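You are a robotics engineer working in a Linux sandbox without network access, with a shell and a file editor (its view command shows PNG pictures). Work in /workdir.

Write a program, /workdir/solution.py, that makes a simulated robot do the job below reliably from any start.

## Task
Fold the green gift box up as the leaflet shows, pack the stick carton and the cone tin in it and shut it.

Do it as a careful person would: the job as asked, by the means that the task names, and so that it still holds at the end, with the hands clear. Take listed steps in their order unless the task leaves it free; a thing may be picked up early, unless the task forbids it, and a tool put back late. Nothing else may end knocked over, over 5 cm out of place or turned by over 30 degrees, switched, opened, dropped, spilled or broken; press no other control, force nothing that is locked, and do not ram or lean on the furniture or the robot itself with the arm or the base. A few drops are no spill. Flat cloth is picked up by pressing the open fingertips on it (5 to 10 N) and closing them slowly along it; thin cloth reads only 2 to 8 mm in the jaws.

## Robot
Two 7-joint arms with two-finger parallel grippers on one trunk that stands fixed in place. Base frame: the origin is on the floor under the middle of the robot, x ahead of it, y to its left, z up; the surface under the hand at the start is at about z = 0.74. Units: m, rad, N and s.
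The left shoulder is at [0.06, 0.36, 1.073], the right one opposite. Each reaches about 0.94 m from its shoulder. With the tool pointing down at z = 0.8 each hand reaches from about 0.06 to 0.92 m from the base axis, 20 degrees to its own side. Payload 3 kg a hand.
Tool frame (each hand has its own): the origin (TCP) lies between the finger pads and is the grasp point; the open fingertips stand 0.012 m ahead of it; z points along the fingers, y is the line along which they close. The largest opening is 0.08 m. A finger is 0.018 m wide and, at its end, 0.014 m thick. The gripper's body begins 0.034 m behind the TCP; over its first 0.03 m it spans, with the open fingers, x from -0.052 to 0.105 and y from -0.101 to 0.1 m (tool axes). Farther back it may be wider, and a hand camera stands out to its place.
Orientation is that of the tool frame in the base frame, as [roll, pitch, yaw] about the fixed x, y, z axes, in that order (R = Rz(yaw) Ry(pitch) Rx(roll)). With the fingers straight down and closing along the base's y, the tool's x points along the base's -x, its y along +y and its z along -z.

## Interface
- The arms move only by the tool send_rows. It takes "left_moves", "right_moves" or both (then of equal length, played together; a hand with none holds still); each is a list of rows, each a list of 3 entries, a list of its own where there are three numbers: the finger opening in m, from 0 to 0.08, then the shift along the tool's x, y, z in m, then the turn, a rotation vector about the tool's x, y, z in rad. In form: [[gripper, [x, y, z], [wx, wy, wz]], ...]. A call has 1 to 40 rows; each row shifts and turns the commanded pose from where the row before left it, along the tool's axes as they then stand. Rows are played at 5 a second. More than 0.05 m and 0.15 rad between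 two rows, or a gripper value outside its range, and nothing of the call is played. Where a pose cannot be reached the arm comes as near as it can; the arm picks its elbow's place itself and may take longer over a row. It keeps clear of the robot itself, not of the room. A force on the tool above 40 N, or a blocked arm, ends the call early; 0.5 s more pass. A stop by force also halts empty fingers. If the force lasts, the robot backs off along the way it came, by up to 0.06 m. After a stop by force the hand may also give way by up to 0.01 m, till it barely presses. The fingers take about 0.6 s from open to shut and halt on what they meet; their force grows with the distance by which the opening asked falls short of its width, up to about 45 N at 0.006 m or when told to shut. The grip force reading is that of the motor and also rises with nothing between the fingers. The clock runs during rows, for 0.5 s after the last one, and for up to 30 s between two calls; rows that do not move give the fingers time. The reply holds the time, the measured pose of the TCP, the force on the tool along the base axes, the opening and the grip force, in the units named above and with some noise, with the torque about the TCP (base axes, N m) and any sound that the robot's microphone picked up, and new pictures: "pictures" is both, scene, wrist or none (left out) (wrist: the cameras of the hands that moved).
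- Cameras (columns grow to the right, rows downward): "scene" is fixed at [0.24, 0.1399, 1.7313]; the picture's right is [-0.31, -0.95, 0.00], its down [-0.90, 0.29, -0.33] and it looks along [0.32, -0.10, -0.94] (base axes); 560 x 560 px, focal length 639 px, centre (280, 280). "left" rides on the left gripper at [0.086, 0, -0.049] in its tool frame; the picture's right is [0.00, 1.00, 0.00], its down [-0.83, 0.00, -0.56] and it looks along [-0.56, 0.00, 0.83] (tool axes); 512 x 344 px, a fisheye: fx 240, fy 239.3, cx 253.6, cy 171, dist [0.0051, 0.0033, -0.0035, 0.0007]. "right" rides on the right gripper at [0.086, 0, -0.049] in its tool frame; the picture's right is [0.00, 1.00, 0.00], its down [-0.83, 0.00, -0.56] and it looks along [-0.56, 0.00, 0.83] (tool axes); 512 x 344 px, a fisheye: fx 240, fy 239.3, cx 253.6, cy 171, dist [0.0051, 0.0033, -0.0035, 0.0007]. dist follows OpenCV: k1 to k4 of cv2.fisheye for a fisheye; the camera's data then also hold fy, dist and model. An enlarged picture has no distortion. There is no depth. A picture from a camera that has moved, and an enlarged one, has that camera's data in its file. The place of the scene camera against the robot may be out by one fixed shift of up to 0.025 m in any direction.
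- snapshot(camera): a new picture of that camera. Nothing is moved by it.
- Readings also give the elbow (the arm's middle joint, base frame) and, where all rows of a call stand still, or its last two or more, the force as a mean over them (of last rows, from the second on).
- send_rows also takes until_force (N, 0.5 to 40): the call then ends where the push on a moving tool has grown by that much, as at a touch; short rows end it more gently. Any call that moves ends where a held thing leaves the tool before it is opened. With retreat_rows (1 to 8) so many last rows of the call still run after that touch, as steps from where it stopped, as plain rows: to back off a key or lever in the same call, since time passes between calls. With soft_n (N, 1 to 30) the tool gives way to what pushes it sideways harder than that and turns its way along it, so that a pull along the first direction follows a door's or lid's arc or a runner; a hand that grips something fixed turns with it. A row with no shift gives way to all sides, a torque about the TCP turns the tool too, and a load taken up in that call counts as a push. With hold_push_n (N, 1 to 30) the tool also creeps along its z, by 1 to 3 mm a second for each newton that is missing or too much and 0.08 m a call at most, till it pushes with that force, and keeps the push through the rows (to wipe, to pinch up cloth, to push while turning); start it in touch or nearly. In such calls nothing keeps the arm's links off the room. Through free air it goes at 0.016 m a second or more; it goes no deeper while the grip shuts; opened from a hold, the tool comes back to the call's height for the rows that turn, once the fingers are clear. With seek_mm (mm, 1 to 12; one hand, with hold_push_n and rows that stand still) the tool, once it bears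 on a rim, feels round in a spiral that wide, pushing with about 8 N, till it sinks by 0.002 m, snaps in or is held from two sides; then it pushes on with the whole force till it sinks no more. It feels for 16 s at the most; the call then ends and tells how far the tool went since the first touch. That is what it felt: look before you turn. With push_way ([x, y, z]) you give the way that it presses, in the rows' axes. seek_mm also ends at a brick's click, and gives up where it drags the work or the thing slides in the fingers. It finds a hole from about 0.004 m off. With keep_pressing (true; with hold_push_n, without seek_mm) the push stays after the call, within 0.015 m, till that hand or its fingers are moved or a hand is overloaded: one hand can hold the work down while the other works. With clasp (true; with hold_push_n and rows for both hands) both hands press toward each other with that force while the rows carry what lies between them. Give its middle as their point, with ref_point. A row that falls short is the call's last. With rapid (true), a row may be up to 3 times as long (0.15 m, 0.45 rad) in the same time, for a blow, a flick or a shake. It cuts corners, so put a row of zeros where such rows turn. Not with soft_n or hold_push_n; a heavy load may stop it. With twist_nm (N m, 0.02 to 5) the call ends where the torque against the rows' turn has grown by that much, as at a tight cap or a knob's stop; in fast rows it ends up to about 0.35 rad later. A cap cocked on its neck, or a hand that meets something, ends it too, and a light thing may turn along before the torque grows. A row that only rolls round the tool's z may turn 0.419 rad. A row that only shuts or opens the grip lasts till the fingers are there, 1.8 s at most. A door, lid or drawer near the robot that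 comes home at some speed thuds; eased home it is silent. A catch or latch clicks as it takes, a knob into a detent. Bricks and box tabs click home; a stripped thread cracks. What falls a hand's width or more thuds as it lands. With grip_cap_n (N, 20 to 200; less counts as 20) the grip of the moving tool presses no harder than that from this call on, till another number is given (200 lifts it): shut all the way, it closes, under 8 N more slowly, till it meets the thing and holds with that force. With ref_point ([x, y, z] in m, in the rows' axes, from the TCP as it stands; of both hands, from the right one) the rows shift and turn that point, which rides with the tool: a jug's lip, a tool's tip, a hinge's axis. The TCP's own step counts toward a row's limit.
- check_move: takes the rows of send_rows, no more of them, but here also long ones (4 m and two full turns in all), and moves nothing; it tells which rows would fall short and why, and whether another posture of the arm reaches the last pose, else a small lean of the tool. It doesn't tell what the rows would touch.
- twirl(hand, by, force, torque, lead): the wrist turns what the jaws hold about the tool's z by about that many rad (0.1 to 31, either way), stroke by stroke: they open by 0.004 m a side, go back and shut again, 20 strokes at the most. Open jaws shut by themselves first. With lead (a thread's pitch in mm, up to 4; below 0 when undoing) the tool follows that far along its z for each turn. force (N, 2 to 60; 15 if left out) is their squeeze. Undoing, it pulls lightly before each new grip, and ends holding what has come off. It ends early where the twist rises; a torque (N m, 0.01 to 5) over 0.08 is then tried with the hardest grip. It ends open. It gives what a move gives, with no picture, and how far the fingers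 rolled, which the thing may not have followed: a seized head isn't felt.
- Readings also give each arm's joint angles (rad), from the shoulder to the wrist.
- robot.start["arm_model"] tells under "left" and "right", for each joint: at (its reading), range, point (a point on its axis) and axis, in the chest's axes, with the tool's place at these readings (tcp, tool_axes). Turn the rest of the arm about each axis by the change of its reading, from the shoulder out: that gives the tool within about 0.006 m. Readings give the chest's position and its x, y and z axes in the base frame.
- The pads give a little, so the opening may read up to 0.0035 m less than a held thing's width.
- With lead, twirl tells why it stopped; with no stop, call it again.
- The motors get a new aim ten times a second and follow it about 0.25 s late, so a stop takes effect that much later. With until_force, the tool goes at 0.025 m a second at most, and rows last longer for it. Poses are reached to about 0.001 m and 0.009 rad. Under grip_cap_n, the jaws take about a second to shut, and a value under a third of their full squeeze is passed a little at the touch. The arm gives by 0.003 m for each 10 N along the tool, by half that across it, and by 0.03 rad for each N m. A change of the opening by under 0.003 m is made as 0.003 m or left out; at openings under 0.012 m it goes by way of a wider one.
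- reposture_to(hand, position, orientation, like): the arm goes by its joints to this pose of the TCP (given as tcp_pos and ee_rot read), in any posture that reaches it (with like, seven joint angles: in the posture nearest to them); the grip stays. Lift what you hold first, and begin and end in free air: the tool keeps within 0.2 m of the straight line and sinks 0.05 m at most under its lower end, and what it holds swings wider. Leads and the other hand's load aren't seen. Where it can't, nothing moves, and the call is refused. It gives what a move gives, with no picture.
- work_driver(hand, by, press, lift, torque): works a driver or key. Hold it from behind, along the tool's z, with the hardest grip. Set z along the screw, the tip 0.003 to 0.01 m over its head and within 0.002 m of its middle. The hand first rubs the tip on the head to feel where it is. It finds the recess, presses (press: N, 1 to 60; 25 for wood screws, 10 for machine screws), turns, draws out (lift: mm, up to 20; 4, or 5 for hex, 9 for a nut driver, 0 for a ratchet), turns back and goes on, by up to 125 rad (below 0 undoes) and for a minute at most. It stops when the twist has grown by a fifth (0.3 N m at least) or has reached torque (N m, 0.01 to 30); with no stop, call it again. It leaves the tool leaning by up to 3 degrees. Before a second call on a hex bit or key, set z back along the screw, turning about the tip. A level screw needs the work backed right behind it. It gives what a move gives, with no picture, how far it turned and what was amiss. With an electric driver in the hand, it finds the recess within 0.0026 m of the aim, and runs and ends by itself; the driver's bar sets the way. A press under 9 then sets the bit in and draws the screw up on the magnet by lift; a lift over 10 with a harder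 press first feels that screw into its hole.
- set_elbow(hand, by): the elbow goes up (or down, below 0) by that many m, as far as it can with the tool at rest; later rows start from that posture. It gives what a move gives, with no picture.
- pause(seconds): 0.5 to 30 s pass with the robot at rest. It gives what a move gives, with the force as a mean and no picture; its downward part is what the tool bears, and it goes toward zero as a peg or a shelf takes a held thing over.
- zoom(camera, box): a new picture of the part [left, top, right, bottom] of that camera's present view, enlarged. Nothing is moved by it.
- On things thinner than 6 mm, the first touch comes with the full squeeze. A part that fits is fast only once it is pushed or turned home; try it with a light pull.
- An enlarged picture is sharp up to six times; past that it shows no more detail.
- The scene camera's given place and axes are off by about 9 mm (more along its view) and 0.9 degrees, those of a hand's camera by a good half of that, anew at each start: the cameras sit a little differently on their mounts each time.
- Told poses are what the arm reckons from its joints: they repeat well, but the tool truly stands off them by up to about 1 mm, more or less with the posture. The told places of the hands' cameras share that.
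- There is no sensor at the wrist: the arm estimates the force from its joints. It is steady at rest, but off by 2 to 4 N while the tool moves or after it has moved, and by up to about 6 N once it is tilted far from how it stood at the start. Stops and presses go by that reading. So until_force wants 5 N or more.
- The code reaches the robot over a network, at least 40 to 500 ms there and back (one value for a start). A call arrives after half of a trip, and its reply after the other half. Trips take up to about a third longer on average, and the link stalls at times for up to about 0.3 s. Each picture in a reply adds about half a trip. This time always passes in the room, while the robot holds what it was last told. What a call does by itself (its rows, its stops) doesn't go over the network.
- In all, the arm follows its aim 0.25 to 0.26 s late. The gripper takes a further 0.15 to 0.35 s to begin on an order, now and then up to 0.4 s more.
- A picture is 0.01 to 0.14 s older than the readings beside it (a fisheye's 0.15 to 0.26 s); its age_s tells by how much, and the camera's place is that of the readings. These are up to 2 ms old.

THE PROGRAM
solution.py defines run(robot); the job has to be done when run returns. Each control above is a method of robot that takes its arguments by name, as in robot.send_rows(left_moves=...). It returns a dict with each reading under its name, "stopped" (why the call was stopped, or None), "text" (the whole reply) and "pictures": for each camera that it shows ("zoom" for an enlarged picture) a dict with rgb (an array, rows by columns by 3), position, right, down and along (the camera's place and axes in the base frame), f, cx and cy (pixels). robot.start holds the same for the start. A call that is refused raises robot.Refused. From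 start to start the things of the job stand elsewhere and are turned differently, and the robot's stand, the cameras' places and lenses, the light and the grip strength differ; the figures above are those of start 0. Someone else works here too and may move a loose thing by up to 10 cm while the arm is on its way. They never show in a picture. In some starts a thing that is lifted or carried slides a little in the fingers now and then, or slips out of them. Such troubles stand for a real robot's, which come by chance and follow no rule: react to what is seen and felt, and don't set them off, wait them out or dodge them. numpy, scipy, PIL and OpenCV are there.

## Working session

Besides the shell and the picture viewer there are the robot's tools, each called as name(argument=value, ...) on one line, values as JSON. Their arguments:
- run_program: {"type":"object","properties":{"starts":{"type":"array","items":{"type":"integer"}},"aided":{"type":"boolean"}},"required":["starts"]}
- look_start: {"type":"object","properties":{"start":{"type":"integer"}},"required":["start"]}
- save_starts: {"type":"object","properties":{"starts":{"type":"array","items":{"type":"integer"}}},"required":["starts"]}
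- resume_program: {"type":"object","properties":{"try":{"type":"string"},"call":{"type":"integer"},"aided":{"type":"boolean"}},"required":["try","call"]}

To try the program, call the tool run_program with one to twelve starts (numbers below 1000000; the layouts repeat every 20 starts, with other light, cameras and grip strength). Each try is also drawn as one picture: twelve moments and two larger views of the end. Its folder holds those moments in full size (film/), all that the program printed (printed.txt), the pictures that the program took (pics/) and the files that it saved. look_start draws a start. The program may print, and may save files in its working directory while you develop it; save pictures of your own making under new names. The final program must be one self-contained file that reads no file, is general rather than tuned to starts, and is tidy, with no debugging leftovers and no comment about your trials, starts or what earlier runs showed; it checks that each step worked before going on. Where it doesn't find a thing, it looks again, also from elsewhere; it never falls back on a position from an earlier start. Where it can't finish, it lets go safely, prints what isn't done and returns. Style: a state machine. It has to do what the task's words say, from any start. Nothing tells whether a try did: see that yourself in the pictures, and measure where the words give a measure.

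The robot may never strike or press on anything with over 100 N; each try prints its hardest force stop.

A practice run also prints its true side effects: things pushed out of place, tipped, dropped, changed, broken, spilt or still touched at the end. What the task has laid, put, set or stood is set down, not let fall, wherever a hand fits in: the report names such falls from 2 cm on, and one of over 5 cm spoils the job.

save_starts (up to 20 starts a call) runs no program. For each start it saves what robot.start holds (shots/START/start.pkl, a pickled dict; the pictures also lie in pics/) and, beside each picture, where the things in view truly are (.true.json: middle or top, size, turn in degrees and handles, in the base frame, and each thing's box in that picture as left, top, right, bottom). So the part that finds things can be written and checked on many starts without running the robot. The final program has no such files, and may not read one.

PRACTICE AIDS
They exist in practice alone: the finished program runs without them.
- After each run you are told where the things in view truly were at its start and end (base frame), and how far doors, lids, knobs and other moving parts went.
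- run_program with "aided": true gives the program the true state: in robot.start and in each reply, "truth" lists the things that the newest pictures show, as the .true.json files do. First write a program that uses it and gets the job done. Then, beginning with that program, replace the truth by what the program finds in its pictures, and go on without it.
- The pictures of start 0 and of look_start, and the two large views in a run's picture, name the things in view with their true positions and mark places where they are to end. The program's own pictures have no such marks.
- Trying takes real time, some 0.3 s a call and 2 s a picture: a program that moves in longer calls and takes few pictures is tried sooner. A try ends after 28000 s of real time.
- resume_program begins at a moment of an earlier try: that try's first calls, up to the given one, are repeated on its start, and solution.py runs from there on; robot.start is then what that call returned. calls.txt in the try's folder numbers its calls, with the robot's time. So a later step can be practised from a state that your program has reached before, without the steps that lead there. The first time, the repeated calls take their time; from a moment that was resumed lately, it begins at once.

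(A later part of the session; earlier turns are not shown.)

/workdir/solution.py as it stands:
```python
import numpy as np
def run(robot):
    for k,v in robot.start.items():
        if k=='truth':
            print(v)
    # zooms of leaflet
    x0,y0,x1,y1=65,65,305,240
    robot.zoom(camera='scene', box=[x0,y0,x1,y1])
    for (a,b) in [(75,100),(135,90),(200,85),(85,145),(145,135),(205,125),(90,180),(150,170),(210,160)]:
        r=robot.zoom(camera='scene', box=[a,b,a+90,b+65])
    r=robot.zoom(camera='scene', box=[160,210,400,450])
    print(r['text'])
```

View /workdir/tmp/leaf.png

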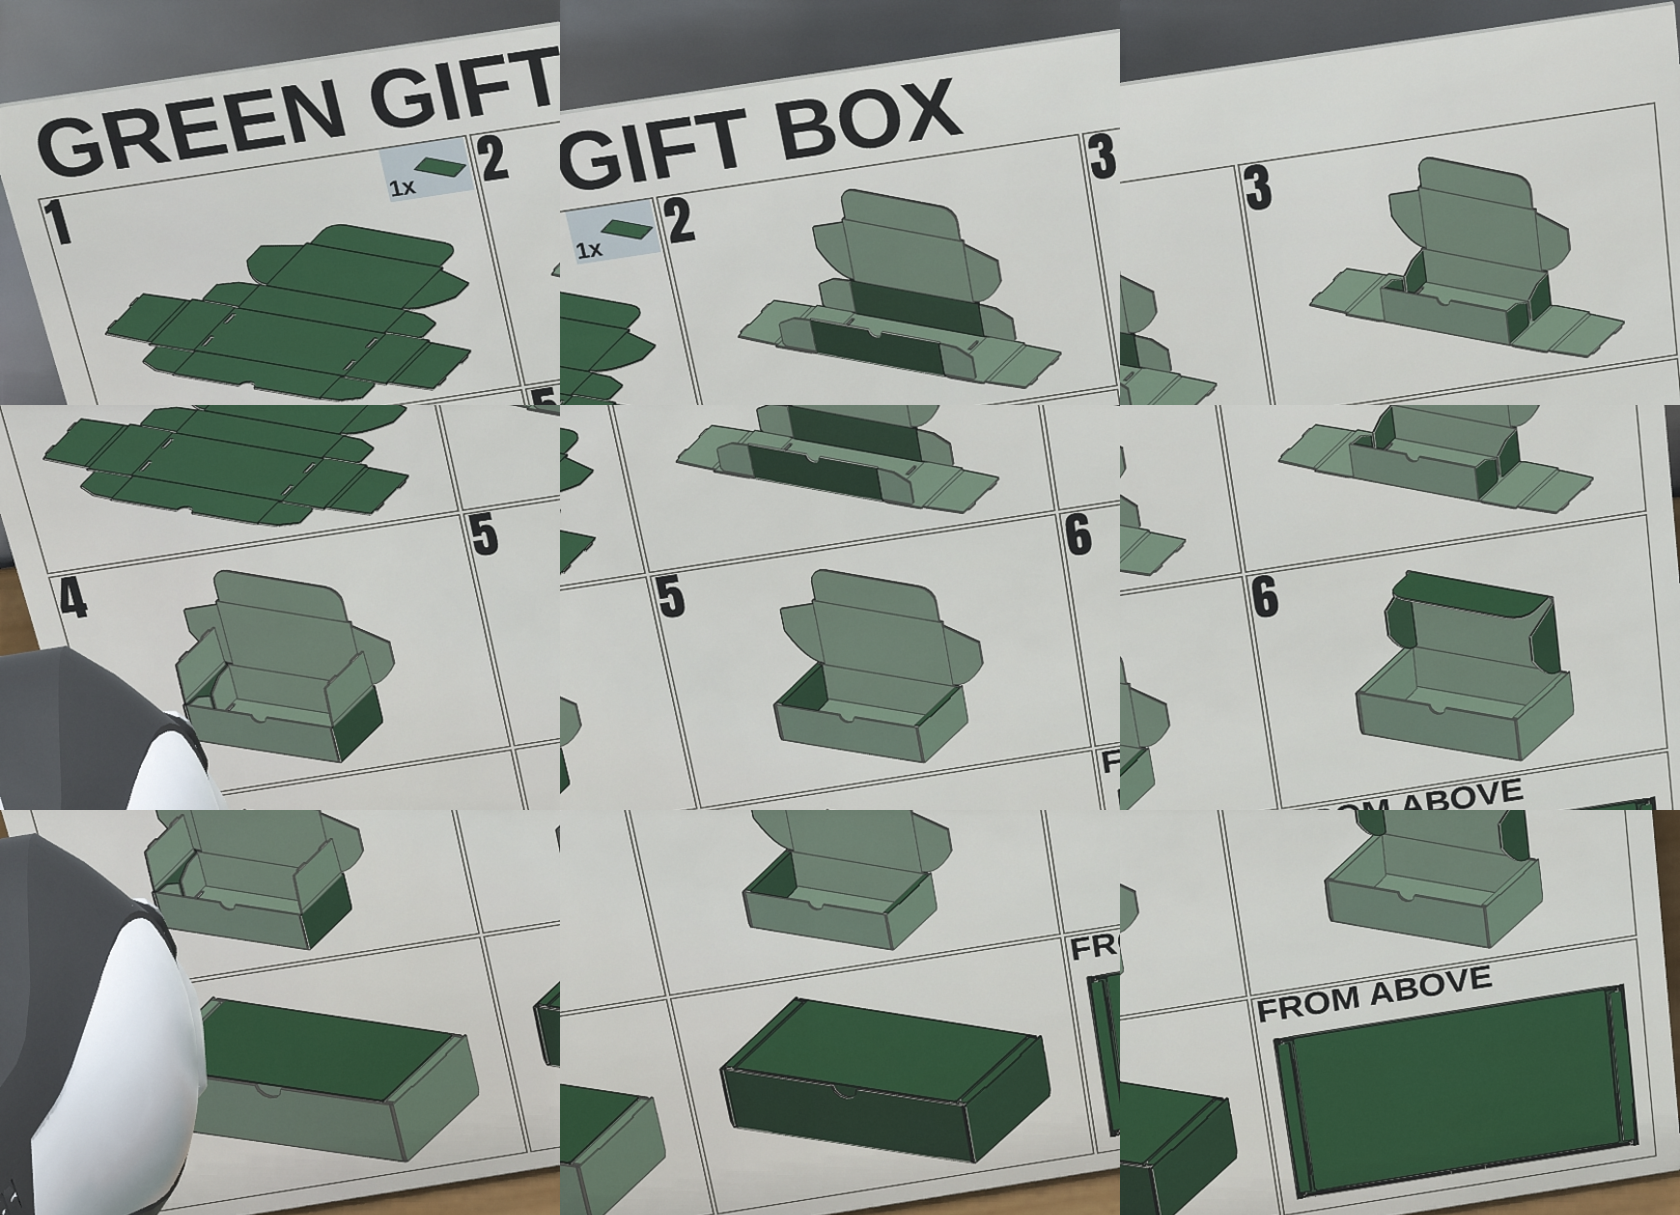

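View /workdir/runs/002_start2/pics/011_zoom.png

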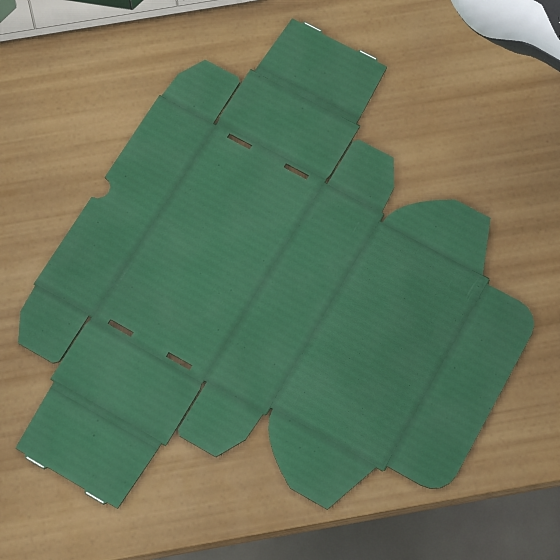

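View /workdir/runs/002_start2/film.png

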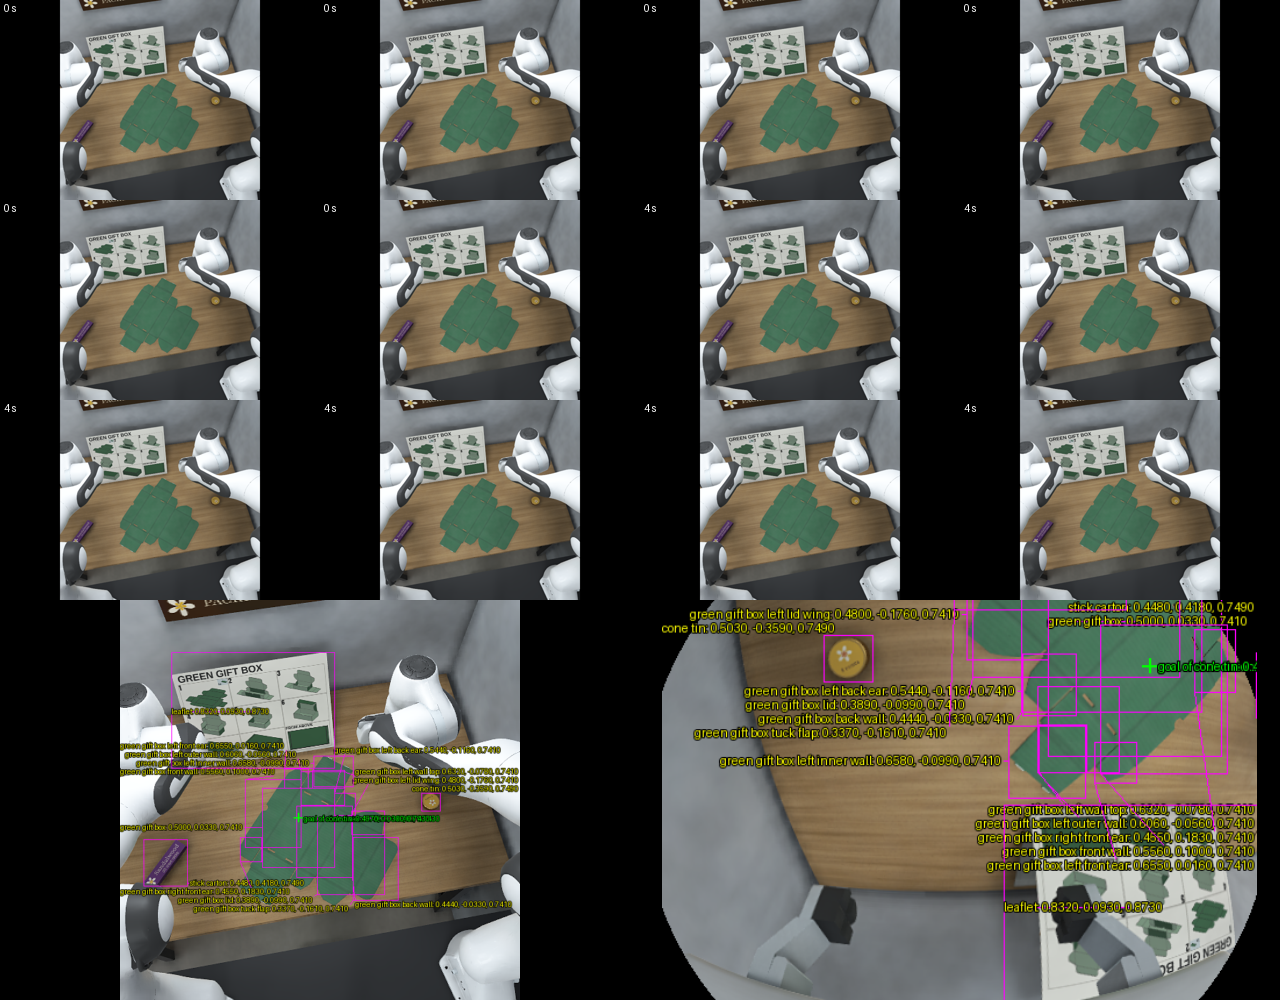

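```bash
cd /workdir; cat runs/002_start2/calls.txt; python3 -c "
from PIL import Image
print(Image.open('runs/002_start2/film/00_0s.png').size, Image.open('runs/002_start2/film.png').size)"
```

```text
1 0.1 s zoom
2 0.5 s zoom
3 0.8 s zoom
4 1.1 s zoom
5 1.5 s zoom
6 1.8 s zoom
7 2.1 s zoom
8 2.5 s zoom
9 2.8 s zoom
10 3.1 s zoom
11 3.5 s zoom
(640, 400) (1280, 1000)
```

```bash
cd /workdir; cat > tmp/geo.py <<'EOF'
import json,pickle,numpy as np,collections
acc=collections.defaultdict(list)
for i in range(20):
    T={}
    for c in ['scene','left','right']:
        for t in json.load(open(f'shots/{i}/pics/000_{c}.true.json'))['things']: T[t['name']]=t
    b=T['green gift box']; c=np.array(b['centre'][:2])
    # refine yaw by symmetric pairs
    y=np.radians(b['yaw'])
    num=[]
    for n in ['inner wall','outer wall','wall top','back ear','front ear','lid wing']:
        l=T.get('green gift box left '+n); r=T.get('green gift box right '+n)
        if l and r:
            for k in ['centre','pivot']:
                num.append(np.array(r[k][:2])-l[k][:2])
    if num:
        s=np.sum(num,0); y=np.arctan2(s[1],s[0])
    R=np.array([[np.cos(y),np.sin(y)],[-np.sin(y),np.cos(y)]])
    for n,t in T.items():
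        if n.startswith('green') :
            for k in ['centre','pivot','top']:
                if k in t: acc[n,k].append(R@(np.array(t[k][:2])-c))
            if 'handles' in t: acc[n,'h'].append(R@(np.array(t['handles'][0][:2])-c))
    if 'leaflet' in T: print(i,T['leaflet'])
for k in sorted(acc): print(k,len(acc[k]),np.round(np.mean(acc[k],0)*1000,1),np.round(np.std(acc[k],0)*1000,1))
EOF
python3 tmp/geo.py
```

```text
2 {'name': 'leaflet', 'centre': [0.832, 0.093, 0.873], 'size': [0.42, 0.193, 0.265], 'yaw': -90.0, 'tilt': 0, 'foot_top_z': [0.74, 1.005], 'box': [294, 176, 512, 354]}
3 {'name': 'leaflet', 'centre': [0.818, -0.014, 0.873], 'size': [0.42, 0.193, 0.265], 'yaw': -94.0, 'tilt': 0, 'foot_top_z': [0.74, 1.005], 'box': [171, 177, 426, 348]}
6 {'name': 'leaflet', 'centre': [0.83, 0.076, 0.873], 'size': [0.42, 0.193, 0.265], 'yaw': -90.0, 'tilt': 0, 'foot_top_z': [0.74, 1.005], 'box': [273, 140, 527, 380]}
16 {'name': 'leaflet', 'centre': [0.812, -0.119, 0.873], 'size': [0.42, 0.193, 0.265], 'yaw': -89.0, 'tilt': 0, 'foot_top_z': [0.74, 1.005], 'box': [246, 182, 495, 347]}
('green gift box', 'centre') 20 [0. 0.] [0. 0.]
('green gift box back wall', 'centre') 11 [ 0.2 87.4] [0.4 0.4]
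('green gift box back wall', 'pivot') 11 [ 0.1 56.6] [0.3 0.5]
('green gift box front wall', 'centre') 9 [ -0.  -86.6] [0.3 0.4]
('green gift box front wall', 'pivot') 9 [  0.  -56.4] [0.4 0.5]
('green gift box inside', 'top') 20 [0.1 4.1] [0.4 0.4]
('green gift box left back ear', 'centre') 17 [-129.8   85.7] [0.4 0.4]
('green gift box left back ear', 'h') 17 [-149.3   81.7] [0.3 0.4]
('green gift box left back ear', 'pivot') 17 [-104.8   87.8] [0.4 0.4]
('green gift box left front ear', 'centre') 12 [-129.9  -85.6] [0.4 0.4]
('green gift box left front ear', 'h') 12 [-149.3  -81.5] [0.4 0.5]
('green gift box left front ear', 'pivot') 12 [-104.8  -87.6] [0.3 0.4]
('green gift box left inner wall', 'centre') 18 [-2.06e+02 -1.00e-01] [0.3 0.5]
('green gift box left inner wall', 'h') 18 [-228.3    0. ] [0.4 0.4]
('green gift box left inner wall', 'pivot') 18 [-175.9    0.2] [0.4 0.2]
('green gift box left lid wing', 'centre') 14 [-119.4  173.2] [0.4 0.3]
('green gift box left lid wing', 'h') 14 [-140.8  184.7] [0.4 0.3]
('green gift box left lid wing', 'pivot') 14 [-96.9 170.9] [0.4 0.4]
('green gift box left outer wall', 'centre') 18 [-138.8    0.2] [0.4 0.3]
('green gift box left outer wall', 'pivot') 18 [-1.083e+02  1.000e-01] [0.4 0.5]
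('green gift box left wall top', 'centre') 19 [-1.728e+02  1.000e-01] [0.4 0.5]
('green gift box left wall top', 'pivot') 19 [-169.3    0. ] [0.4 0.4]
('green gift box lid', 'centre') 13 [1.000e-01 1.726e+02] [0.5 0.4]
('green gift box lid', 'pivot') 13 [1.000e-01 1.177e+02] [0.2 0.5]
('green gift box right back ear', 'centre') 18 [130.1  85.7] [0.3 0.3]
('green gift box right back ear', 'h') 18 [149.5  81.8] [0.5 0.4]
('green gift box right back ear', 'pivot') 18 [104.9  87.9] [0.4 0.4]
('green gift box right front ear', 'centre') 13 [130.1 -85.5] [0.4 0.5]
('green gift box right front ear', 'h') 13 [149.5 -81.7] [0.3 0.5]
('green gift box right front ear', 'pivot') 13 [105.  -87.7] [0.4 0.5]
('green gift box right inner wall', 'centre') 17 [206.1   0. ] [0.4 0.4]
('green gift box right inner wall', 'h') 17 [228.4   0. ] [0.3 0.4]
('green gift box right inner wall', 'pivot') 17 [1.762e+02 1.000e-01] [0.4 0.3]
('green gift box right lid wing', 'centre') 15 [119.5 173.2] [0.3 0.4]
('green gift box right lid wing', 'h') 15 [141.1 184.7] [0.2 0.5]
('green gift box right lid wing', 'pivot') 15 [ 97.1 171. ] [0.4 0.3]
('green gift box right outer wall', 'centre') 17 [1.391e+02 1.000e-01] [0.3 0.4]
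('green gift box right outer wall', 'pivot') 17 [108.3   0.2] [0.3 0.4]
('green gift box right wall top', 'centre') 17 [172.9   0. ] [0.4 0.4]
('green gift box right wall top', 'pivot') 17 [169.5  -0. ] [0.4 0.4]
('green gift box tuck flap', 'centre') 8 [2.000e-01 2.543e+02] [0.2 0.4]
('green gift box tuck flap', 'h') 8 [1.000e-01 2.735e+02] [0.5 0.3]
('green gift box tuck flap', 'pivot') 8 [2.000e-01 2.275e+02] [0.5 0.3]
```

View /workdir/tmp/scenes12.png

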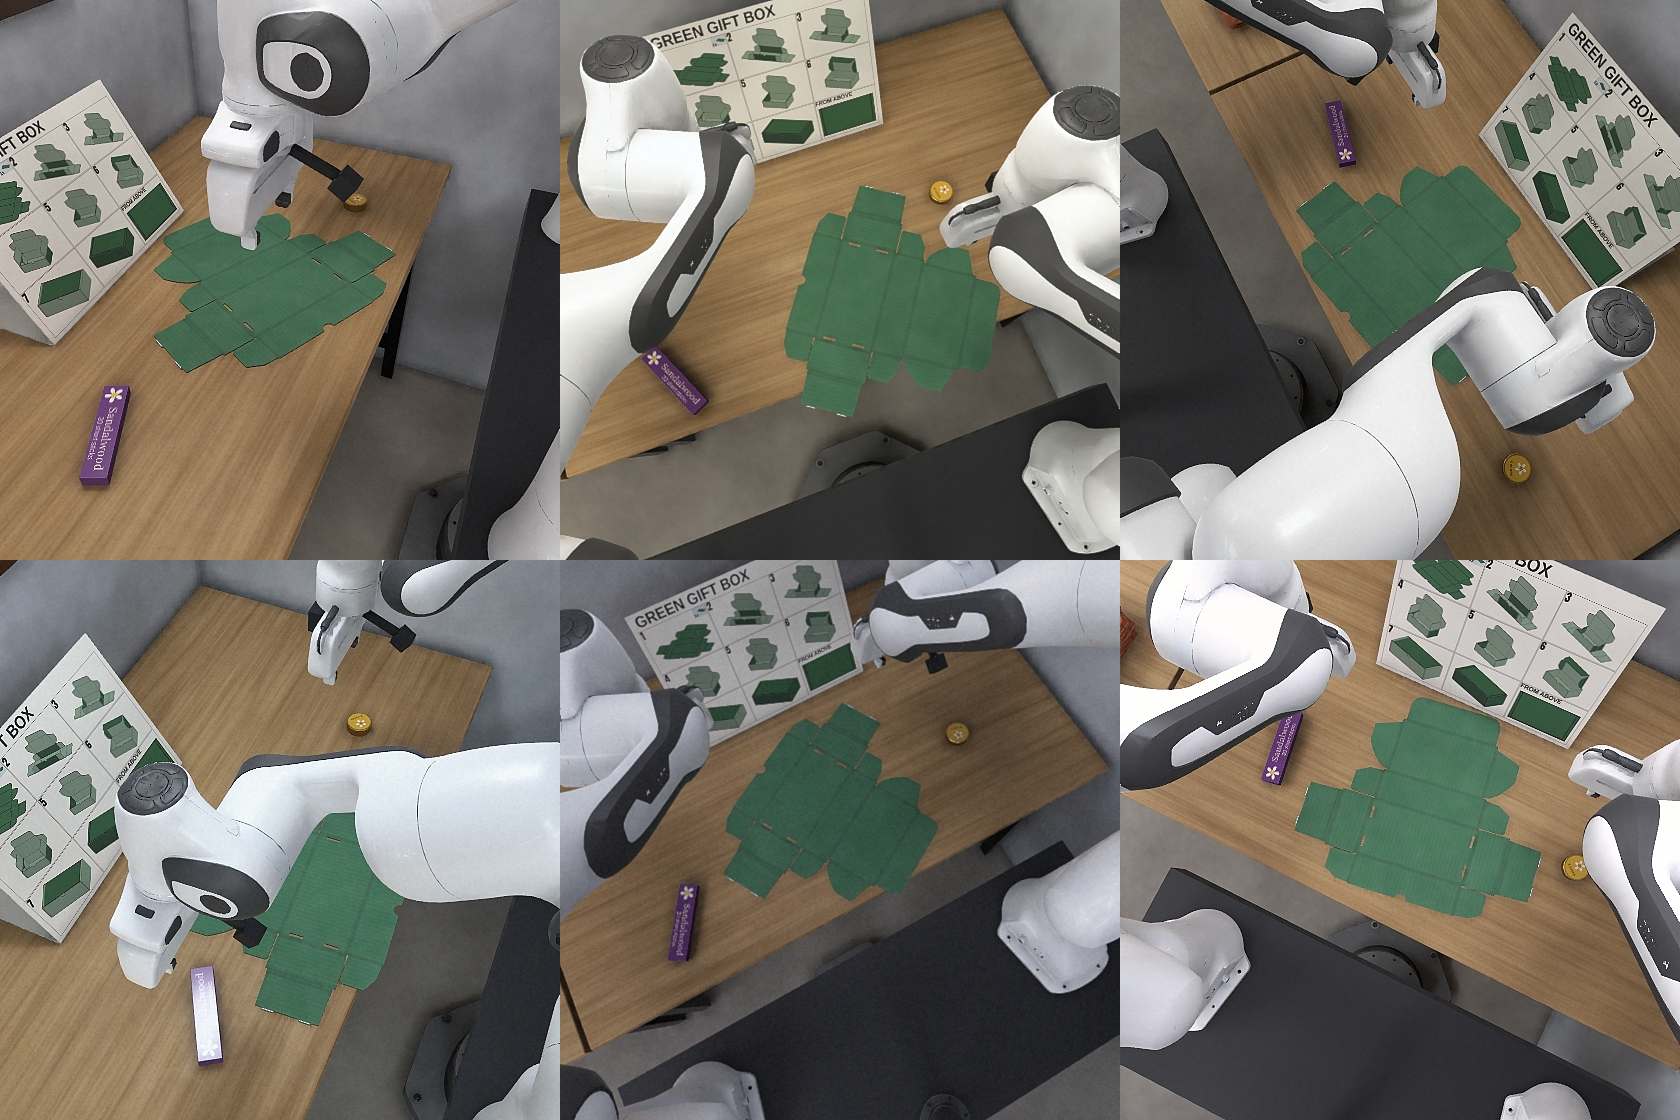

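```bash
mkdir -p /workdir/dev; cd /workdir/dev; cat > lib.py <<'EOF'
import numpy as np, cv2
from scipy.spatial.transform import Rotation as Rot
from PIL import Image
np.set_printoptions(precision=4, suppress=True, linewidth=160)
TZ=0.74
def Rx(d): return Rot.from_euler('x',d,degrees=True).as_matrix()
def Ry(d): return Rot.from_euler('y',d,degrees=True).as_matrix()
def Rz(d): return Rot.from_euler('z',d,degrees=True).as_matrix()
DOWN=np.diag([-1.,1.,-1.])
def V(*a): return np.array(a,float)
class Bot:
    def __init__(s,robot):
        s.r=robot; s.last=robot.start; s.cmd={}; s.g={}; s.T={}; s.n=0
        for h in ('left','right'):
            s.sync(h); s.g[h]=min(0.08,max(0,robot.start[h+'_width']))
        s.take(robot.start)
    def take(s,r):
        for t in r.get('truth',[]) or []:
            s.T[t['name'].replace('green gift box ','')]=t
    def pose(s,h):
        return np.array(s.last[h+'_tcp_pos']), Rot.from_euler('xyz',s.last[h+'_ee_rot']).as_matrix()
    def sync(s,h): s.cmd[h]=s.pose(h)
    def F(s,h): return np.array(s.last[h+'_force'])
    def rows(s,h,poses):
        p,R=s.cmd[h]; out=[]
        for q,Q,g in poses:
            out.append([float(g),(R.T@(q-p)).tolist(),Rot.from_matrix(R.T@Q).as_rotvec().tolist()]); p,R=q,Q
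        return out
    def path(s,keys,step=0.04,turn=0.13):
        """keys: list of dicts hand->(p,R,g)"""
        cur={h:(*s.cmd[h],s.g[h]) for h in s.cmd}
        hs=[h for h in ('left','right') if any(h in k for k in keys)]
        out={h:[] for h in hs}
        for k in keys:
            n=k.get('n',1); tg={}
            for h in hs:
                t=k.get(h,cur[h]); t=tuple(t[i] if i<len(t) and t[i] is not None else cur[h][i] for i in range(3)); tg[h]=t
                n=max(n,int(np.ceil(np.linalg.norm(t[0]-cur[h][0])/k.get('step',step)-1e-6)),int(np.ceil(Rot.from_matrix(cur[h][1].T@t[1]).magnitude()/turn-1e-6)))
            for h in hs:
                a,b=cur[h],tg[h]; w=Rot.from_matrix(a[1].T@b[1]).as_rotvec()
                for i in range(1,n+1):
                    out[h].append((a[0]+(b[0]-a[0])*i/n,a[1]@Rot.from_rotvec(w*i/n).as_matrix(),b[2]))
                cur[h]=b
        return out
    def go(s,keys,step=0.04,turn=0.13,**kw):
        if isinstance(keys,dict): keys=[keys]
        P=s.path(keys,step,turn); n=len(next(iter(P.values())))
        for i in range(0,n,40):
            a={h+'_moves':s.rows(h,P[h][i:i+40]) for h in P}
            r=s.r.send_rows(**a,**kw); s.last=r; s.take(r); s.n+=1
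            for h in P:
                q=P[h][i:i+40][-1]; s.cmd[h]=q[:2]; s.g[h]=q[2]
            if r['stopped']:
                print('STOP',r['stopped'])
                for h in P: s.sync(h)
                break
        return r
    def check(s,keys):
        if isinstance(keys,dict): keys=[keys]
        P=s.path(keys,9,9)
        return s.r.check_move(**{h+'_moves':s.rows(h,P[h]) for h in P})
    def show(s,tag=''):
        o=f"[{tag}] t={s.last['time']:.1f}"
        for h in ('left','right'):
            p,R=s.pose(h); e=(p-s.cmd[h][0])*1000
            o+=f" {h[0]}: e={np.round(e,1)} a={np.degrees(Rot.from_matrix(R.T@s.cmd[h][1]).magnitude()):.1f} F={np.round(s.F(h),1)} w={s.last[h+'_width']*1000:.1f}"
        print(o)
    def zoom(s,p,half,cam='scene'):
        c=s.r.start['pictures']['scene'] if 'scene' in (s.r.start.get('pictures') or {}) else s.scene()
        d=p-c['position']; z=d@c['along']; u=c['cx']+c['f']*(d@c['right'])/z; v=c['cy']+c['f']*(d@c['down'])/z; w=c['f']*half/z
        r=s.r.zoom(camera='scene',box=[int(max(0,u-w)),int(max(0,v-w)),int(min(560,u+w)),int(min(560,v+w))]); s.take(r); return r
    def scene(s):
        if not hasattr(s,'_sc'): s._sc=s.r.snapshot(camera='scene')['pictures']['scene']
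        return s._sc
    def snap(s,cam='scene'):
        r=s.r.snapshot(camera=cam); s.take(r); return r
    def angles(s,r):
        print('   ang:',{t['name'].replace('green gift box ',''):t['now'] for t in r.get('truth',[]) if 'now' in t and abs(t['now'])>0.5}, [(t['centre'],t['yaw'],t.get('tilt')) for t in r.get('truth',[]) if t['name']=='green gift box'])
class Frame:
    def __init__(s,c,yaw): s.o=V(c[0],c[1],TZ); s.R=Rz(yaw); s.yaw=yaw
    def p(s,x,y,z): return s.o+s.R@V(x,y,z)/1000
    def inv(s,p): return s.R.T@(p-s.o)*1000
    def tool(s,cam_az,lean_az=0,lean=0):
        """fingers down, camera towards azimuth cam_az (box frame), then body leaning towards lean_az"""
        R=Rz(cam_az)@np.diag([1.,-1.,-1.])
        ax=V(-np.sin(np.radians(lean_az)),np.cos(np.radians(lean_az)),0)
        return s.R@Rot.from_rotvec(ax*np.radians(lean)).as_matrix()@R
def boxframe(b):
    t=b.T['green gift box']; return Frame(t['centre'],t['yaw'])
def tip(p,R,off=(0,0,12)):
    return p-R@np.array(off)/1000
EOF
cat > mk.sh <<'EOF'
#!/bin/bash
cd /workdir/dev; cat lib.py "$@" > ../solution.py; python3 -m py_compile ../solution.py
EOF
chmod +x mk.sh
cat > sheet.py <<'EOF'
import sys,glob
from PIL import Image,ImageDraw
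run=sys.argv[1]; pat=sys.argv[2] if len(sys.argv)>2 else '*'
if run=='last': run=sorted(glob.glob('/workdir/runs/*'))[-1]
else: run=sorted(glob.glob('/workdir/runs/'+run+'*'))[-1]
fs=sorted(f for f in glob.glob(run+'/pics/'+pat+'.png') if '/000_' not in f)
if len(sys.argv)>3: fs=eval('fs['+sys.argv[3]+']')
cols=int(sys.argv[4]) if len(sys.argv)>4 else 3
w=int(sys.argv[5]) if len(sys.argv)>5 else 500
ims=[Image.open(f).convert('RGB') for f in fs]
ims=[i.resize((w,int(i.height*w/i.width)),Image.LANCZOS) for i in ims]
h=max(i.height for i in ims)
W=Image.new('RGB',(w*min(cols,len(ims)),h*((len(ims)+cols-1)//cols)))
for k,(i,f) in enumerate(zip(ims,fs)):
    ImageDraw.Draw(i).text((4,4),f.split('/')[-1],fill=(255,255,0)); W.paste(i,(w*(k%cols),h*(k//cols)))
W.save('/workdir/tmp/sheet.png'); print(run,len(fs),W.size)
EOF
cat > e1.py <<'EOF'
def run(robot):
    b=Bot(robot); B=boxframe(b)
    # look at the right hand from the left hand's camera and scene
    R=DOWN
    r=b.go({'left':(V(0.5,0.45,1.0),R,0.08),'right':(V(0.45,0.0,0.86),R,0.04)}); b.show('a'); print(r['text'])
    b.zoom(V(0.45,0,0.9),0.14)
    b.go({'right':(V(0.45,0.0,0.86),Rz(-60)@R,0.04)}); b.show('b')
    b.zoom(V(0.45,0,0.9),0.14)
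    b.zoom(V(0.45,0,0.87),0.06)
    b.go({'right':(V(0.45,0.0,0.86),Rz(-60)@R,0.0)}); b.show('b')
    b.zoom(V(0.45,0,0.87),0.06)
    # touch table
    p=B.p(200,120,30)
    b.go([{'right':(p+V(0,0,0.05),R,0.0)},{'right':(p,R,0.0)}]); b.show('c')
    r=b.go({'right':(B.p(200,120,0),R,0.0)},step=0.004,until_force=6); b.show('touch'); print(r['text'])
    r=b.go({'right':(None,None),'n':3}); b.show('still'); print(b.pose('right')[0])
    r=b.go({'right':(b.cmd['right'][0]-V(0,0,0.003),None),'n':3}); b.show('press'); print(b.pose('right')[0])
    r=b.go({'right':(None,None),'n':3}); b.show('still'); print(b.pose('right')[0])
    r=b.go({'right':(None,None),'n':3}); b.show('still'); print(b.pose('right')[0])
    r=b.go({'right':(b.cmd['right'][0]+V(0,0,0.03),None),'n':3}); b.show('up'); print(b.pose('right')[0])
    p=B.p(0,0,30)
    b.go([{'right':(p,R,0.0)}]); b.show('c')
    r=b.go({'right':(B.p(0,0,0),R,0.0)},step=0.004,until_force=6); b.show('touch'); print(r['text'])
    b.zoom(B.p(0,0,20),0.1)
    r=b.go({'right':(b.cmd['right'][0]+V(0,0,0.05),None),'n':3}); b.show('up'); print(b.pose('right')[0])
EOF
./mk.sh e1.py
```

```text
(no output)
```

run_program(starts=[4], aided=true)

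```text
start 4: the program ran to its end; ended at 22 s after 18 calls; force stops 0; side effects: none; picture: runs/003_start4/film.png
truly, at the start (base frame, m): green gift box middle [0.448, -0.044, 0.741], turned -95.0 degrees; stick carton middle [0.468, 0.299, 0.749], turned -74.0 degrees; green gift box inside top [0.452, -0.044, 0.743], turned -95.0 degrees; cone tin middle [0.533, -0.411, 0.749], turned -62.0 degrees; green gift box left back ear middle [0.545, 0.078, 0.741], turned to 0.0 degrees (shut 90.0, open 0.0); green gift box left lid wing middle [0.631, 0.061, 0.741], turned to 0.0 degrees (shut 90.0, open 0.0); green gift box left wall top middle [0.463, 0.128, 0.741], turned to 0.0 degrees (shut 90.0, open 0.0); green gift box left inner wall middle [0.465, 0.161, 0.741], turned to 0.0 degrees (shut 90.0, open 0.0); green gift box left outer wall middle [0.46, 0.094, 0.741], turned to 0.0 degrees (shut 90.0, open 0.0); green gift box right back ear middle [0.523, -0.181, 0.742], turned to -0.0 degrees (shut 90.0, open 0.0); green gift box back wall middle [0.535, -0.051, 0.741], turned to 0.0 degrees (shut 90.0, open 0.0); green gift box lid middle [0.62, -0.058, 0.742], turned to -0.0 degrees (shut 90.0, open 0.0); green gift box right inner wall middle [0.431, -0.249, 0.741], turned to 0.0 degrees (shut 90.0, open 0.0); green gift box right wall top middle [0.434, -0.216, 0.741], turned to 0.0 degrees (shut 90.0, open 0.0); green gift box right outer wall middle [0.437, -0.183, 0.741], turned to -0.0 degrees (shut 90.0, open 0.0); green gift box right lid wing middle [0.611, -0.177, 0.742], turned to 0.0 degrees (shut 90.0, open 0.0)
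truly, at the end (base frame, m): green gift box middle [0.448, -0.044, 0.741], turned -95.0 degrees; stick carton middle [0.468, 0.299, 0.749], turned -74.0 degrees; green gift box inside top [0.452, -0.044, 0.743], turned -95.0 degrees; cone tin middle [0.533, -0.411, 0.749], turned -62.0 degrees; green gift box front wall middle [0.362, -0.037, 0.742], turned to 0.0 degrees (shut 90.0, open 0.0); green gift box back wall middle [0.535, -0.051, 0.742], turned to 0.0 degrees (shut 90.0, open 0.0); green gift box right outer wall middle [0.437, -0.183, 0.742], turned to 0.0 degrees (shut 90.0, open 0.0); green gift box left outer wall middle [0.46, 0.094, 0.742], turned to 0.0 degrees (shut 90.0, open 0.0); green gift box right back ear middle [0.523, -0.181, 0.742], turned to 0.0 degrees (shut 90.0, open 0.0); green gift box right front ear middle [0.352, -0.166, 0.742], turned to 0.0 degrees (shut 90.0, open 0.0); green gift box left back ear middle [0.544, 0.078, 0.742], turned to 0.0 degrees (shut 90.0, open 0.0); green gift box left front ear middle [0.374, 0.092, 0.742], turned to 0.0 degrees (shut 90.0, open 0.0); green gift box right wall top middle [0.434, -0.216, 0.742], turned to -0.0 degrees (shut 90.0, open 0.0); green gift box lid middle [0.62, -0.058, 0.742], turned to -0.0 degrees (shut 90.0, open 0.0); green gift box left wall top middle [0.463, 0.128, 0.742], turned to -0.0 degrees (shut 90.0, open 0.0); green gift box right inner wall middle [0.431, -0.249, 0.742], turned to -0.0 degrees (shut 90.0, open 0.0)
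truly, parts that move: green gift box left back ear turns from 90 (shut) to 0 (open) degrees: 0 at the start, 0 to 0 on the way, 0 at the end; green gift box left lid wing turns from 90 (shut) to 0 (open) degrees: 0 at the start, 0 to 0 on the way, 0 at the end; green gift box left wall top turns from 90 (shut) to 0 (open) degrees: 0 at the start, 0 to 0 on the way, -0 at the end; green gift box left inner wall turns from 90 (shut) to 0 (open) degrees: 0 at the start, 0 to 0 on the way, 0 at the end; green gift box left outer wall turns from 90 (shut) to 0 (open) degrees: 0 at the start, 0 to 0 on the way, 0 at the end; green gift box right back ear turns from 90 (shut) to 0 (open) degrees: -0 at the start, -0 to -0 on the way, 0 at the end; green gift box back wall turns from 90 (shut) to 0 (open) degrees: 0 at the start, 0 to 0 on the way, 0 at the end; green gift box lid turns from 90 (shut) to 0 (open) degrees: -0 at the start, -0 to -0 on the way, -0 at the end
f: [2.618, -4.712]
chest position: [-0.0, -0.0, 1.073]
chest axes: [[1.0, 0.0, 0.0001], [0.0, 1.0, 0.0], [-0.0001, 0.0, 1.0]]
stopped in row 7 (right hand): the force on the tool changed by as much as was asked; the commanded pose now lies on the row's line, as far along as the tool got
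[still] t=12.3 l: e=[-0.7  0.4 -0.2] a=0.1 F=[-0.5  0.1  0.6] w=80.1 r: e=[ 0.1 -0.1 -0.1] a=0.0 F=[ 0.5 -0.2 -0.7] w=0.0
[ 0.5499 -0.2532  0.7516]
[press] t=13.5 l: e=[-0.9  0.4 -0.1] a=0.1 F=[-0.5  0.   0.6] w=80.1 r: e=[ 0.1 -0.1  2.9] a=0.0 F=[-2.1 -1.2  6.7] w=0.0
[ 0.5499 -0.2532  0.7516]
[still] t=14.6 l: e=[-0.9  0.4 -0.1] a=0.1 F=[-0.4  0.   0.6] w=80.1 r: e=[ 0.1 -0.1  2.9] a=0.1 F=[-2.1 -1.1  6.8] w=0.0
[ 0.5499 -0.2532  0.7516]
[still] t=15.8 l: e=[-0.9  0.4 -0.1] a=0.1 F=[-0.5  0.   0.6] w=80.1 r: e=[ 0.1 -0.1  2.9] a=0.1 F=[-2.  -1.1  6.8] w=0.0
[ 0.5499 -0.2532  0.7516]
[up] t=16.9 l: e=[-0.6  0.3 -0.3] a=0.1 F=[ 0.  -0.2  0.3] w=80.1 r: e=[ 0.5 -0.7 -0.4] a=0.0 F=[ 1.8  0.  -1.9] w=0.0
[ 0.5503 -0.2538  0.7783]
[c] t=18.7 l: e=[-0.5 -0.  -0.1] a=0.1 F=[ 0.5 -0.6  1.7] w=80.1 r: e=[-0.4 -0.8  0.2] a=0.3 F=[ 1.1 -0.9 -1.8] w=0.0
STOP stopped in row 6 (right hand): the force on the tool changed by as much as was asked; the commanded pose now lies on the row's line, as far along as the tool got
[touch] t=20.5 l: e=[-0.7  0.3 -0.1] a=0.1 F=[ 0.6 -0.5  1.4] w=80.1 r: e=[0. 0. 0.] a=0.0 F=[-0.5  0.2  0.2] w=0.0
time: 20.5
left_tcp_pos: [0.4993, 0.4503, 0.9999]
left_ee_rot: [3.141, 0.0, 3.14]
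left_force: [0.6, -0.5, 1.4]
left_ft_torque: [-0.23, 0.01, 0.15]
left_width: 0.0801
left_finger_force: 0.1
left_joint angles: [0.038, -0.206, -0.241, 2.494, -0.065, 0.85, -0.155]
left_elbow: [0.075, 0.3791, 1.3991]
right_tcp_pos: [0.4472, -0.0451, 0.7547]
right_ee_rot: [-3.14, 0.002, -3.141]
right_force: [-0.5, 0.2, 0.2]
right_ft_torque: [-0.23, 0.19, -0.08]
right_width: 0.0
right_finger_force: 32.9
right_joint angles: [0.525, 0.517, 0.122, 2.347, -0.223, 0.286, 0.848]
right_elbow: [0.2522, -0.2368, 1.3069]
right joints allow a turn about the tool's z of: [2.094, -5.061]
chest position: [-0.0, -0.0, 1.073]
chest axes: [[1.0, 0.0, 0.0001], [0.0, 1.0, 0.0], [-0.0001, 0.0, 1.0]]
stopped in row 6 (right hand): the force on the tool changed by as much as was asked; the commanded pose now lies on the row's line, as far along as the tool got
[up] t=21.7 l: e=[-0.6  0.3 -0.2] a=0.1 F=[ 0.3 -0.1  1.1] w=80.1 r: e=[ 1.1 -0.1 -0.4] a=0.1 F=[-0.2  0.7 -3.8] w=0.0
[ 0.4483 -0.0452  0.8043]
```

```bash
cd /workdir; cat runs/003*/printed.txt | grep -v -e elbow -e chest -e joint; cat runs/003*/calls.txt; python3 dev/sheet.py last
```

```text
[a] t=2.4 l: e=[-0.9  0.8 -0.4] a=0.3 F=[ 0.6 -1.7  1.1] w=80.1 r: e=[-0.6  0.2 -0.5] a=0.3 F=[ 0.8 -1.  -1.5] w=39.9
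time: 2.4
left_tcp_pos: [0.4991, 0.4508, 0.9996]
left_ee_rot: [-3.14, 0.002, 3.138]
left_force: [0.6, -1.7, 1.1]
left_ft_torque: [0.17, -0.01, 0.1]
left_width: 0.0801
left_finger_force: 0.0
right_tcp_pos: [0.4494, 0.0002, 0.8595]
right_ee_rot: [-3.138, 0.0, 3.138]
right_force: [0.8, -1.0, -1.5]
right_ft_torque: [0.26, 0.19, -0.1]
right_width: 0.0399
right_finger_force: 0.1
[b] t=4.8 l: e=[-0.8  0.5 -0.2] a=0.1 F=[ 0.3 -0.6  1. ] w=80.1 r: e=[-0.1  0.2  0. ] a=0.3 F=[ 1.5 -0.6 -1.2] w=39.9
[b] t=6.3 l: e=[-0.8  0.4 -0.2] a=0.1 F=[ 0.3 -0.6  1.1] w=80.1 r: e=[-0.1  0.1  0. ] a=0.1 F=[ 1.6 -0.6 -1.2] w=0.0
[c] t=9.2 l: e=[-0.8  0.4 -0.1] a=0.1 F=[-1.1  0.1  0.9] w=80.1 r: e=[ 0.1 -0.2  0.6] a=0.1 F=[ 1.2  1.  -0.6] w=0.0
STOP stopped in row 7 (right hand): the force on the tool changed by as much as was asked; the commanded pose now lies on the row's line, as far along as the tool got
[touch] t=11.2 l: e=[-0.8  0.4 -0.2] a=0.1 F=[-0.5  0.   0.7] w=80.1 r: e=[0. 0. 0.] a=0.0 F=[ 0.8 -0.2 -0.5] w=0.0
time: 11.2
left_tcp_pos: [0.4992, 0.4504, 0.9998]
left_ee_rot: [3.141, 0.0, 3.14]
left_force: [-0.5, 0.0, 0.7]
left_ft_torque: [-0.25, -0.08, 0.07]
left_width: 0.0801
left_finger_force: 0.0
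right_tcp_pos: [0.5498, -0.2531, 0.7517]
right_ee_rot: [3.141, 0.002, 3.141]
right_force: [0.8, -0.2, -0.5]
right_ft_torque: [-0.12, 0.02, -0.1]
right_width: 0.0
right_finger_force: 32.2
stopped in row 7 (right hand): the force on the tool changed by as much as was asked; the commanded pose now lies on the row's line, as far along as the tool got
[still] t=12.3 l: e=[-0.7  0.4 -0.2] a=0.1 F=[-0.5  0.1  0.6] w=80.1 r: e=[ 0.1 -0.1 -0.1] a=0.0 F=[ 0.5 -0.2 -0.7] w=0.0
[ 0.5499 -0.2532  0.7516]
[press] t=13.5 l: e=[-0.9  0.4 -0.1] a=0.1 F=[-0.5  0.   0.6] w=80.1 r: e=[ 0.1 -0.1  2.9] a=0.0 F=[-2.1 -1.2  6.7] w=0.0
[ 0.5499 -0.2532  0.7516]
[still] t=14.6 l: e=[-0.9  0.4 -0.1] a=0.1 F=[-0.4  0.   0.6] w=80.1 r: e=[ 0.1 -0.1  2.9] a=0.1 F=[-2.1 -1.1  6.8] w=0.0
[ 0.5499 -0.2532  0.7516]
[still] t=15.8 l: e=[-0.9  0.4 -0.1] a=0.1 F=[-0.5  0.   0.6] w=80.1 r: e=[ 0.1 -0.1  2.9] a=0.1 F=[-2.  -1.1  6.8] w=0.0
[ 0.5499 -0.2532  0.7516]
[up] t=16.9 l: e=[-0.6  0.3 -0.3] a=0.1 F=[ 0.  -0.2  0.3] w=80.1 r: e=[ 0.5 -0.7 -0.4] a=0.0 F=[ 1.8  0.  -1.9] w=0.0
[ 0.5503 -0.2538  0.7783]
[c] t=18.7 l: e=[-0.5 -0.  -0.1] a=0.1 F=[ 0.5 -0.6  1.7] w=80.1 r: e=[-0.4 -0.8  0.2] a=0.3 F=[ 1.1 -0.9 -1.8] w=0.0
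STOP stopped in row 6 (right hand): the force on the tool changed by as much as was asked; the commanded pose now lies on the row's line, as far along as the tool got
[touch] t=20.5 l: e=[-0.7  0.3 -0.1] a=0.1 F=[ 0.6 -0.5  1.4] w=80.1 r: e=[0. 0. 0.] a=0.0 F=[-0.5  0.2  0.2] w=0.0
time: 20.5
left_tcp_pos: [0.4993, 0.4503, 0.9999]
left_ee_rot: [3.141, 0.0, 3.14]
left_force: [0.6, -0.5, 1.4]
left_ft_torque: [-0.23, 0.01, 0.15]
left_width: 0.0801
left_finger_force: 0.1
right_tcp_pos: [0.4472, -0.0451, 0.7547]
right_ee_rot: [-3.14, 0.002, -3.141]
right_force: [-0.5, 0.2, 0.2]
right_ft_torque: [-0.23, 0.19, -0.08]
right_width: 0.0
right_finger_force: 32.9
stopped in row 6 (right hand): the force on the tool changed by as much as was asked; the commanded pose now lies on the row's line, as far along as the tool got
[up] t=21.7 l: e=[-0.6  0.3 -0.2] a=0.1 F=[ 0.3 -0.1  1.1] w=80.1 r: e=[ 1.1 -0.1 -0.4] a=0.1 F=[-0.2  0.7 -3.8] w=0.0
[ 0.4483 -0.0452  0.8043]
1 2.4 s send_rows
2 2.5 s zoom
3 4.8 s send_rows
4 4.9 s zoom
5 5.0 s zoom
6 6.3 s send_rows
7 6.4 s zoom
8 9.2 s send_rows
9 11.2 s send_rows
10 12.3 s send_rows
11 13.5 s send_rows
12 14.6 s send_rows
13 15.8 s send_rows
14 16.9 s send_rows
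15 18.7 s send_rows
16 20.5 s send_rows
17 20.5 s zoom
18 21.7 s send_rows
/workdir/runs/003_start4 5 (1500, 1000)
```

View /workdir/tmp/sheet.png

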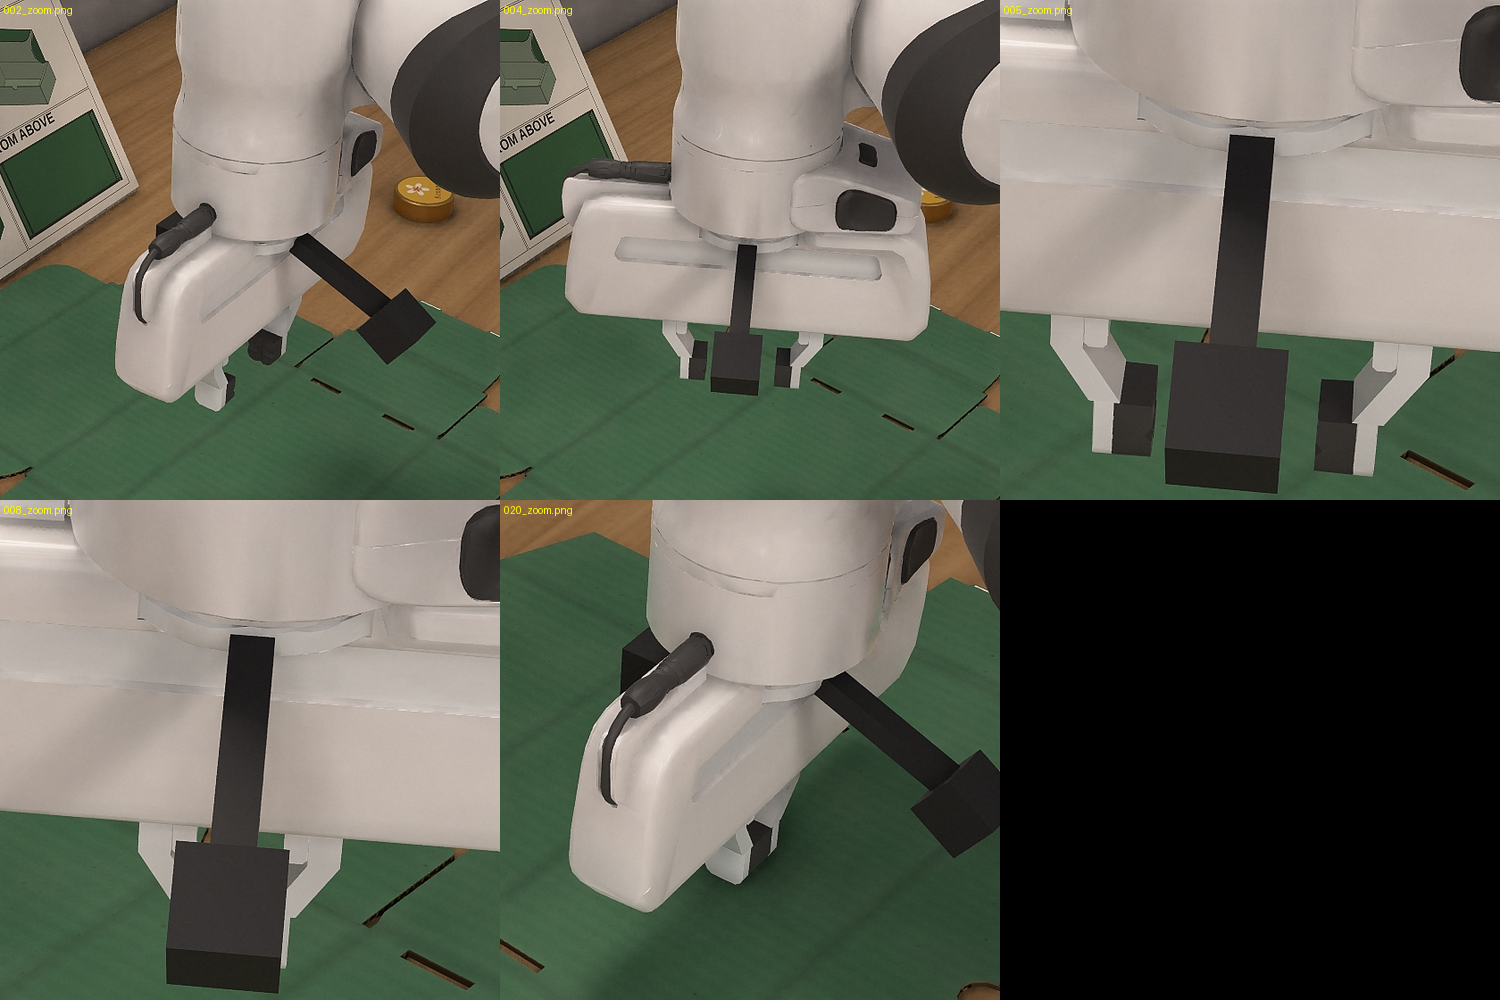

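```bash
cd /workdir/dev; cat >> lib.py <<'EOF'
_log=open('log.txt','w',buffering=1)
def print(*a):
    _log.write(' '.join(str(x) for x in a)+'\n')
def cs(d): return np.cos(np.radians(d)),np.sin(np.radians(d))
EOF
sed -i "s/print('STOP',r\['stopped'\])/print('STOP',r['stopped'][:90])/" lib.py
cat > e2.py <<'EOF'
def run(robot):
    b=Bot(robot); B=boxframe(b)
    RL=B.tool(-90); RR=B.tool(-90)
    RL=B.tool(-180)
    pl=lambda z: tip(B.p(-70,90,z),RL)
    pr=lambda y,z: tip(B.p(50,y,z),RR,(-9,0,12))
    b.go([{'left':(pl(100),RL,0.0),'right':(pr(-125,100),RR,0.0)},{'left':(pl(8),),'right':(pr(-125,8),)}]); b.show('above')
    b.go({'left':(pl(-2),)}); b.show('pin')
    b.go({'right':(pr(-125,0.3),)}); b.show('low')
    b.go({'right':(pr(-105,0.3),)},step=0.002,until_force=5); b.show('touch')
    y0=B.inv(b.pose('right')[0])[1]+9; print('edge',y0)
    b.zoom(B.p(50,-110,10),0.06)
    r0=-56.5-y0-1.0
    for a0,a1 in [(0,20),(20,50),(50,90)]:
        b.go([{'right':(pr(-56.5-r0*cs(a)[0],0.3+min(r0*cs(a)[1],45)),)} for a in np.linspace(a0,a1,8)]); b.show(f'arc{a1}')
        b.angles(b.zoom(B.p(0,-60,20),0.16))
    b.go({'right':(pr(-140,45),)}); b.show('off')
    b.angles(b.snap())
    robot.pause(seconds=10)
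    b.angles(b.snap())
EOF
./mk.sh e2.py
cat > res.sh <<'EOF'
#!/bin/bash
cd /workdir; d=$(ls -d runs/* | sort | tail -1); cat $d/log.txt; python3 dev/sheet.py last "${1:-*zoom*}" "${2:-:}" ${3:-3} ${4:-420}
EOF
chmod +x res.sh
```

```text
(no output)
```

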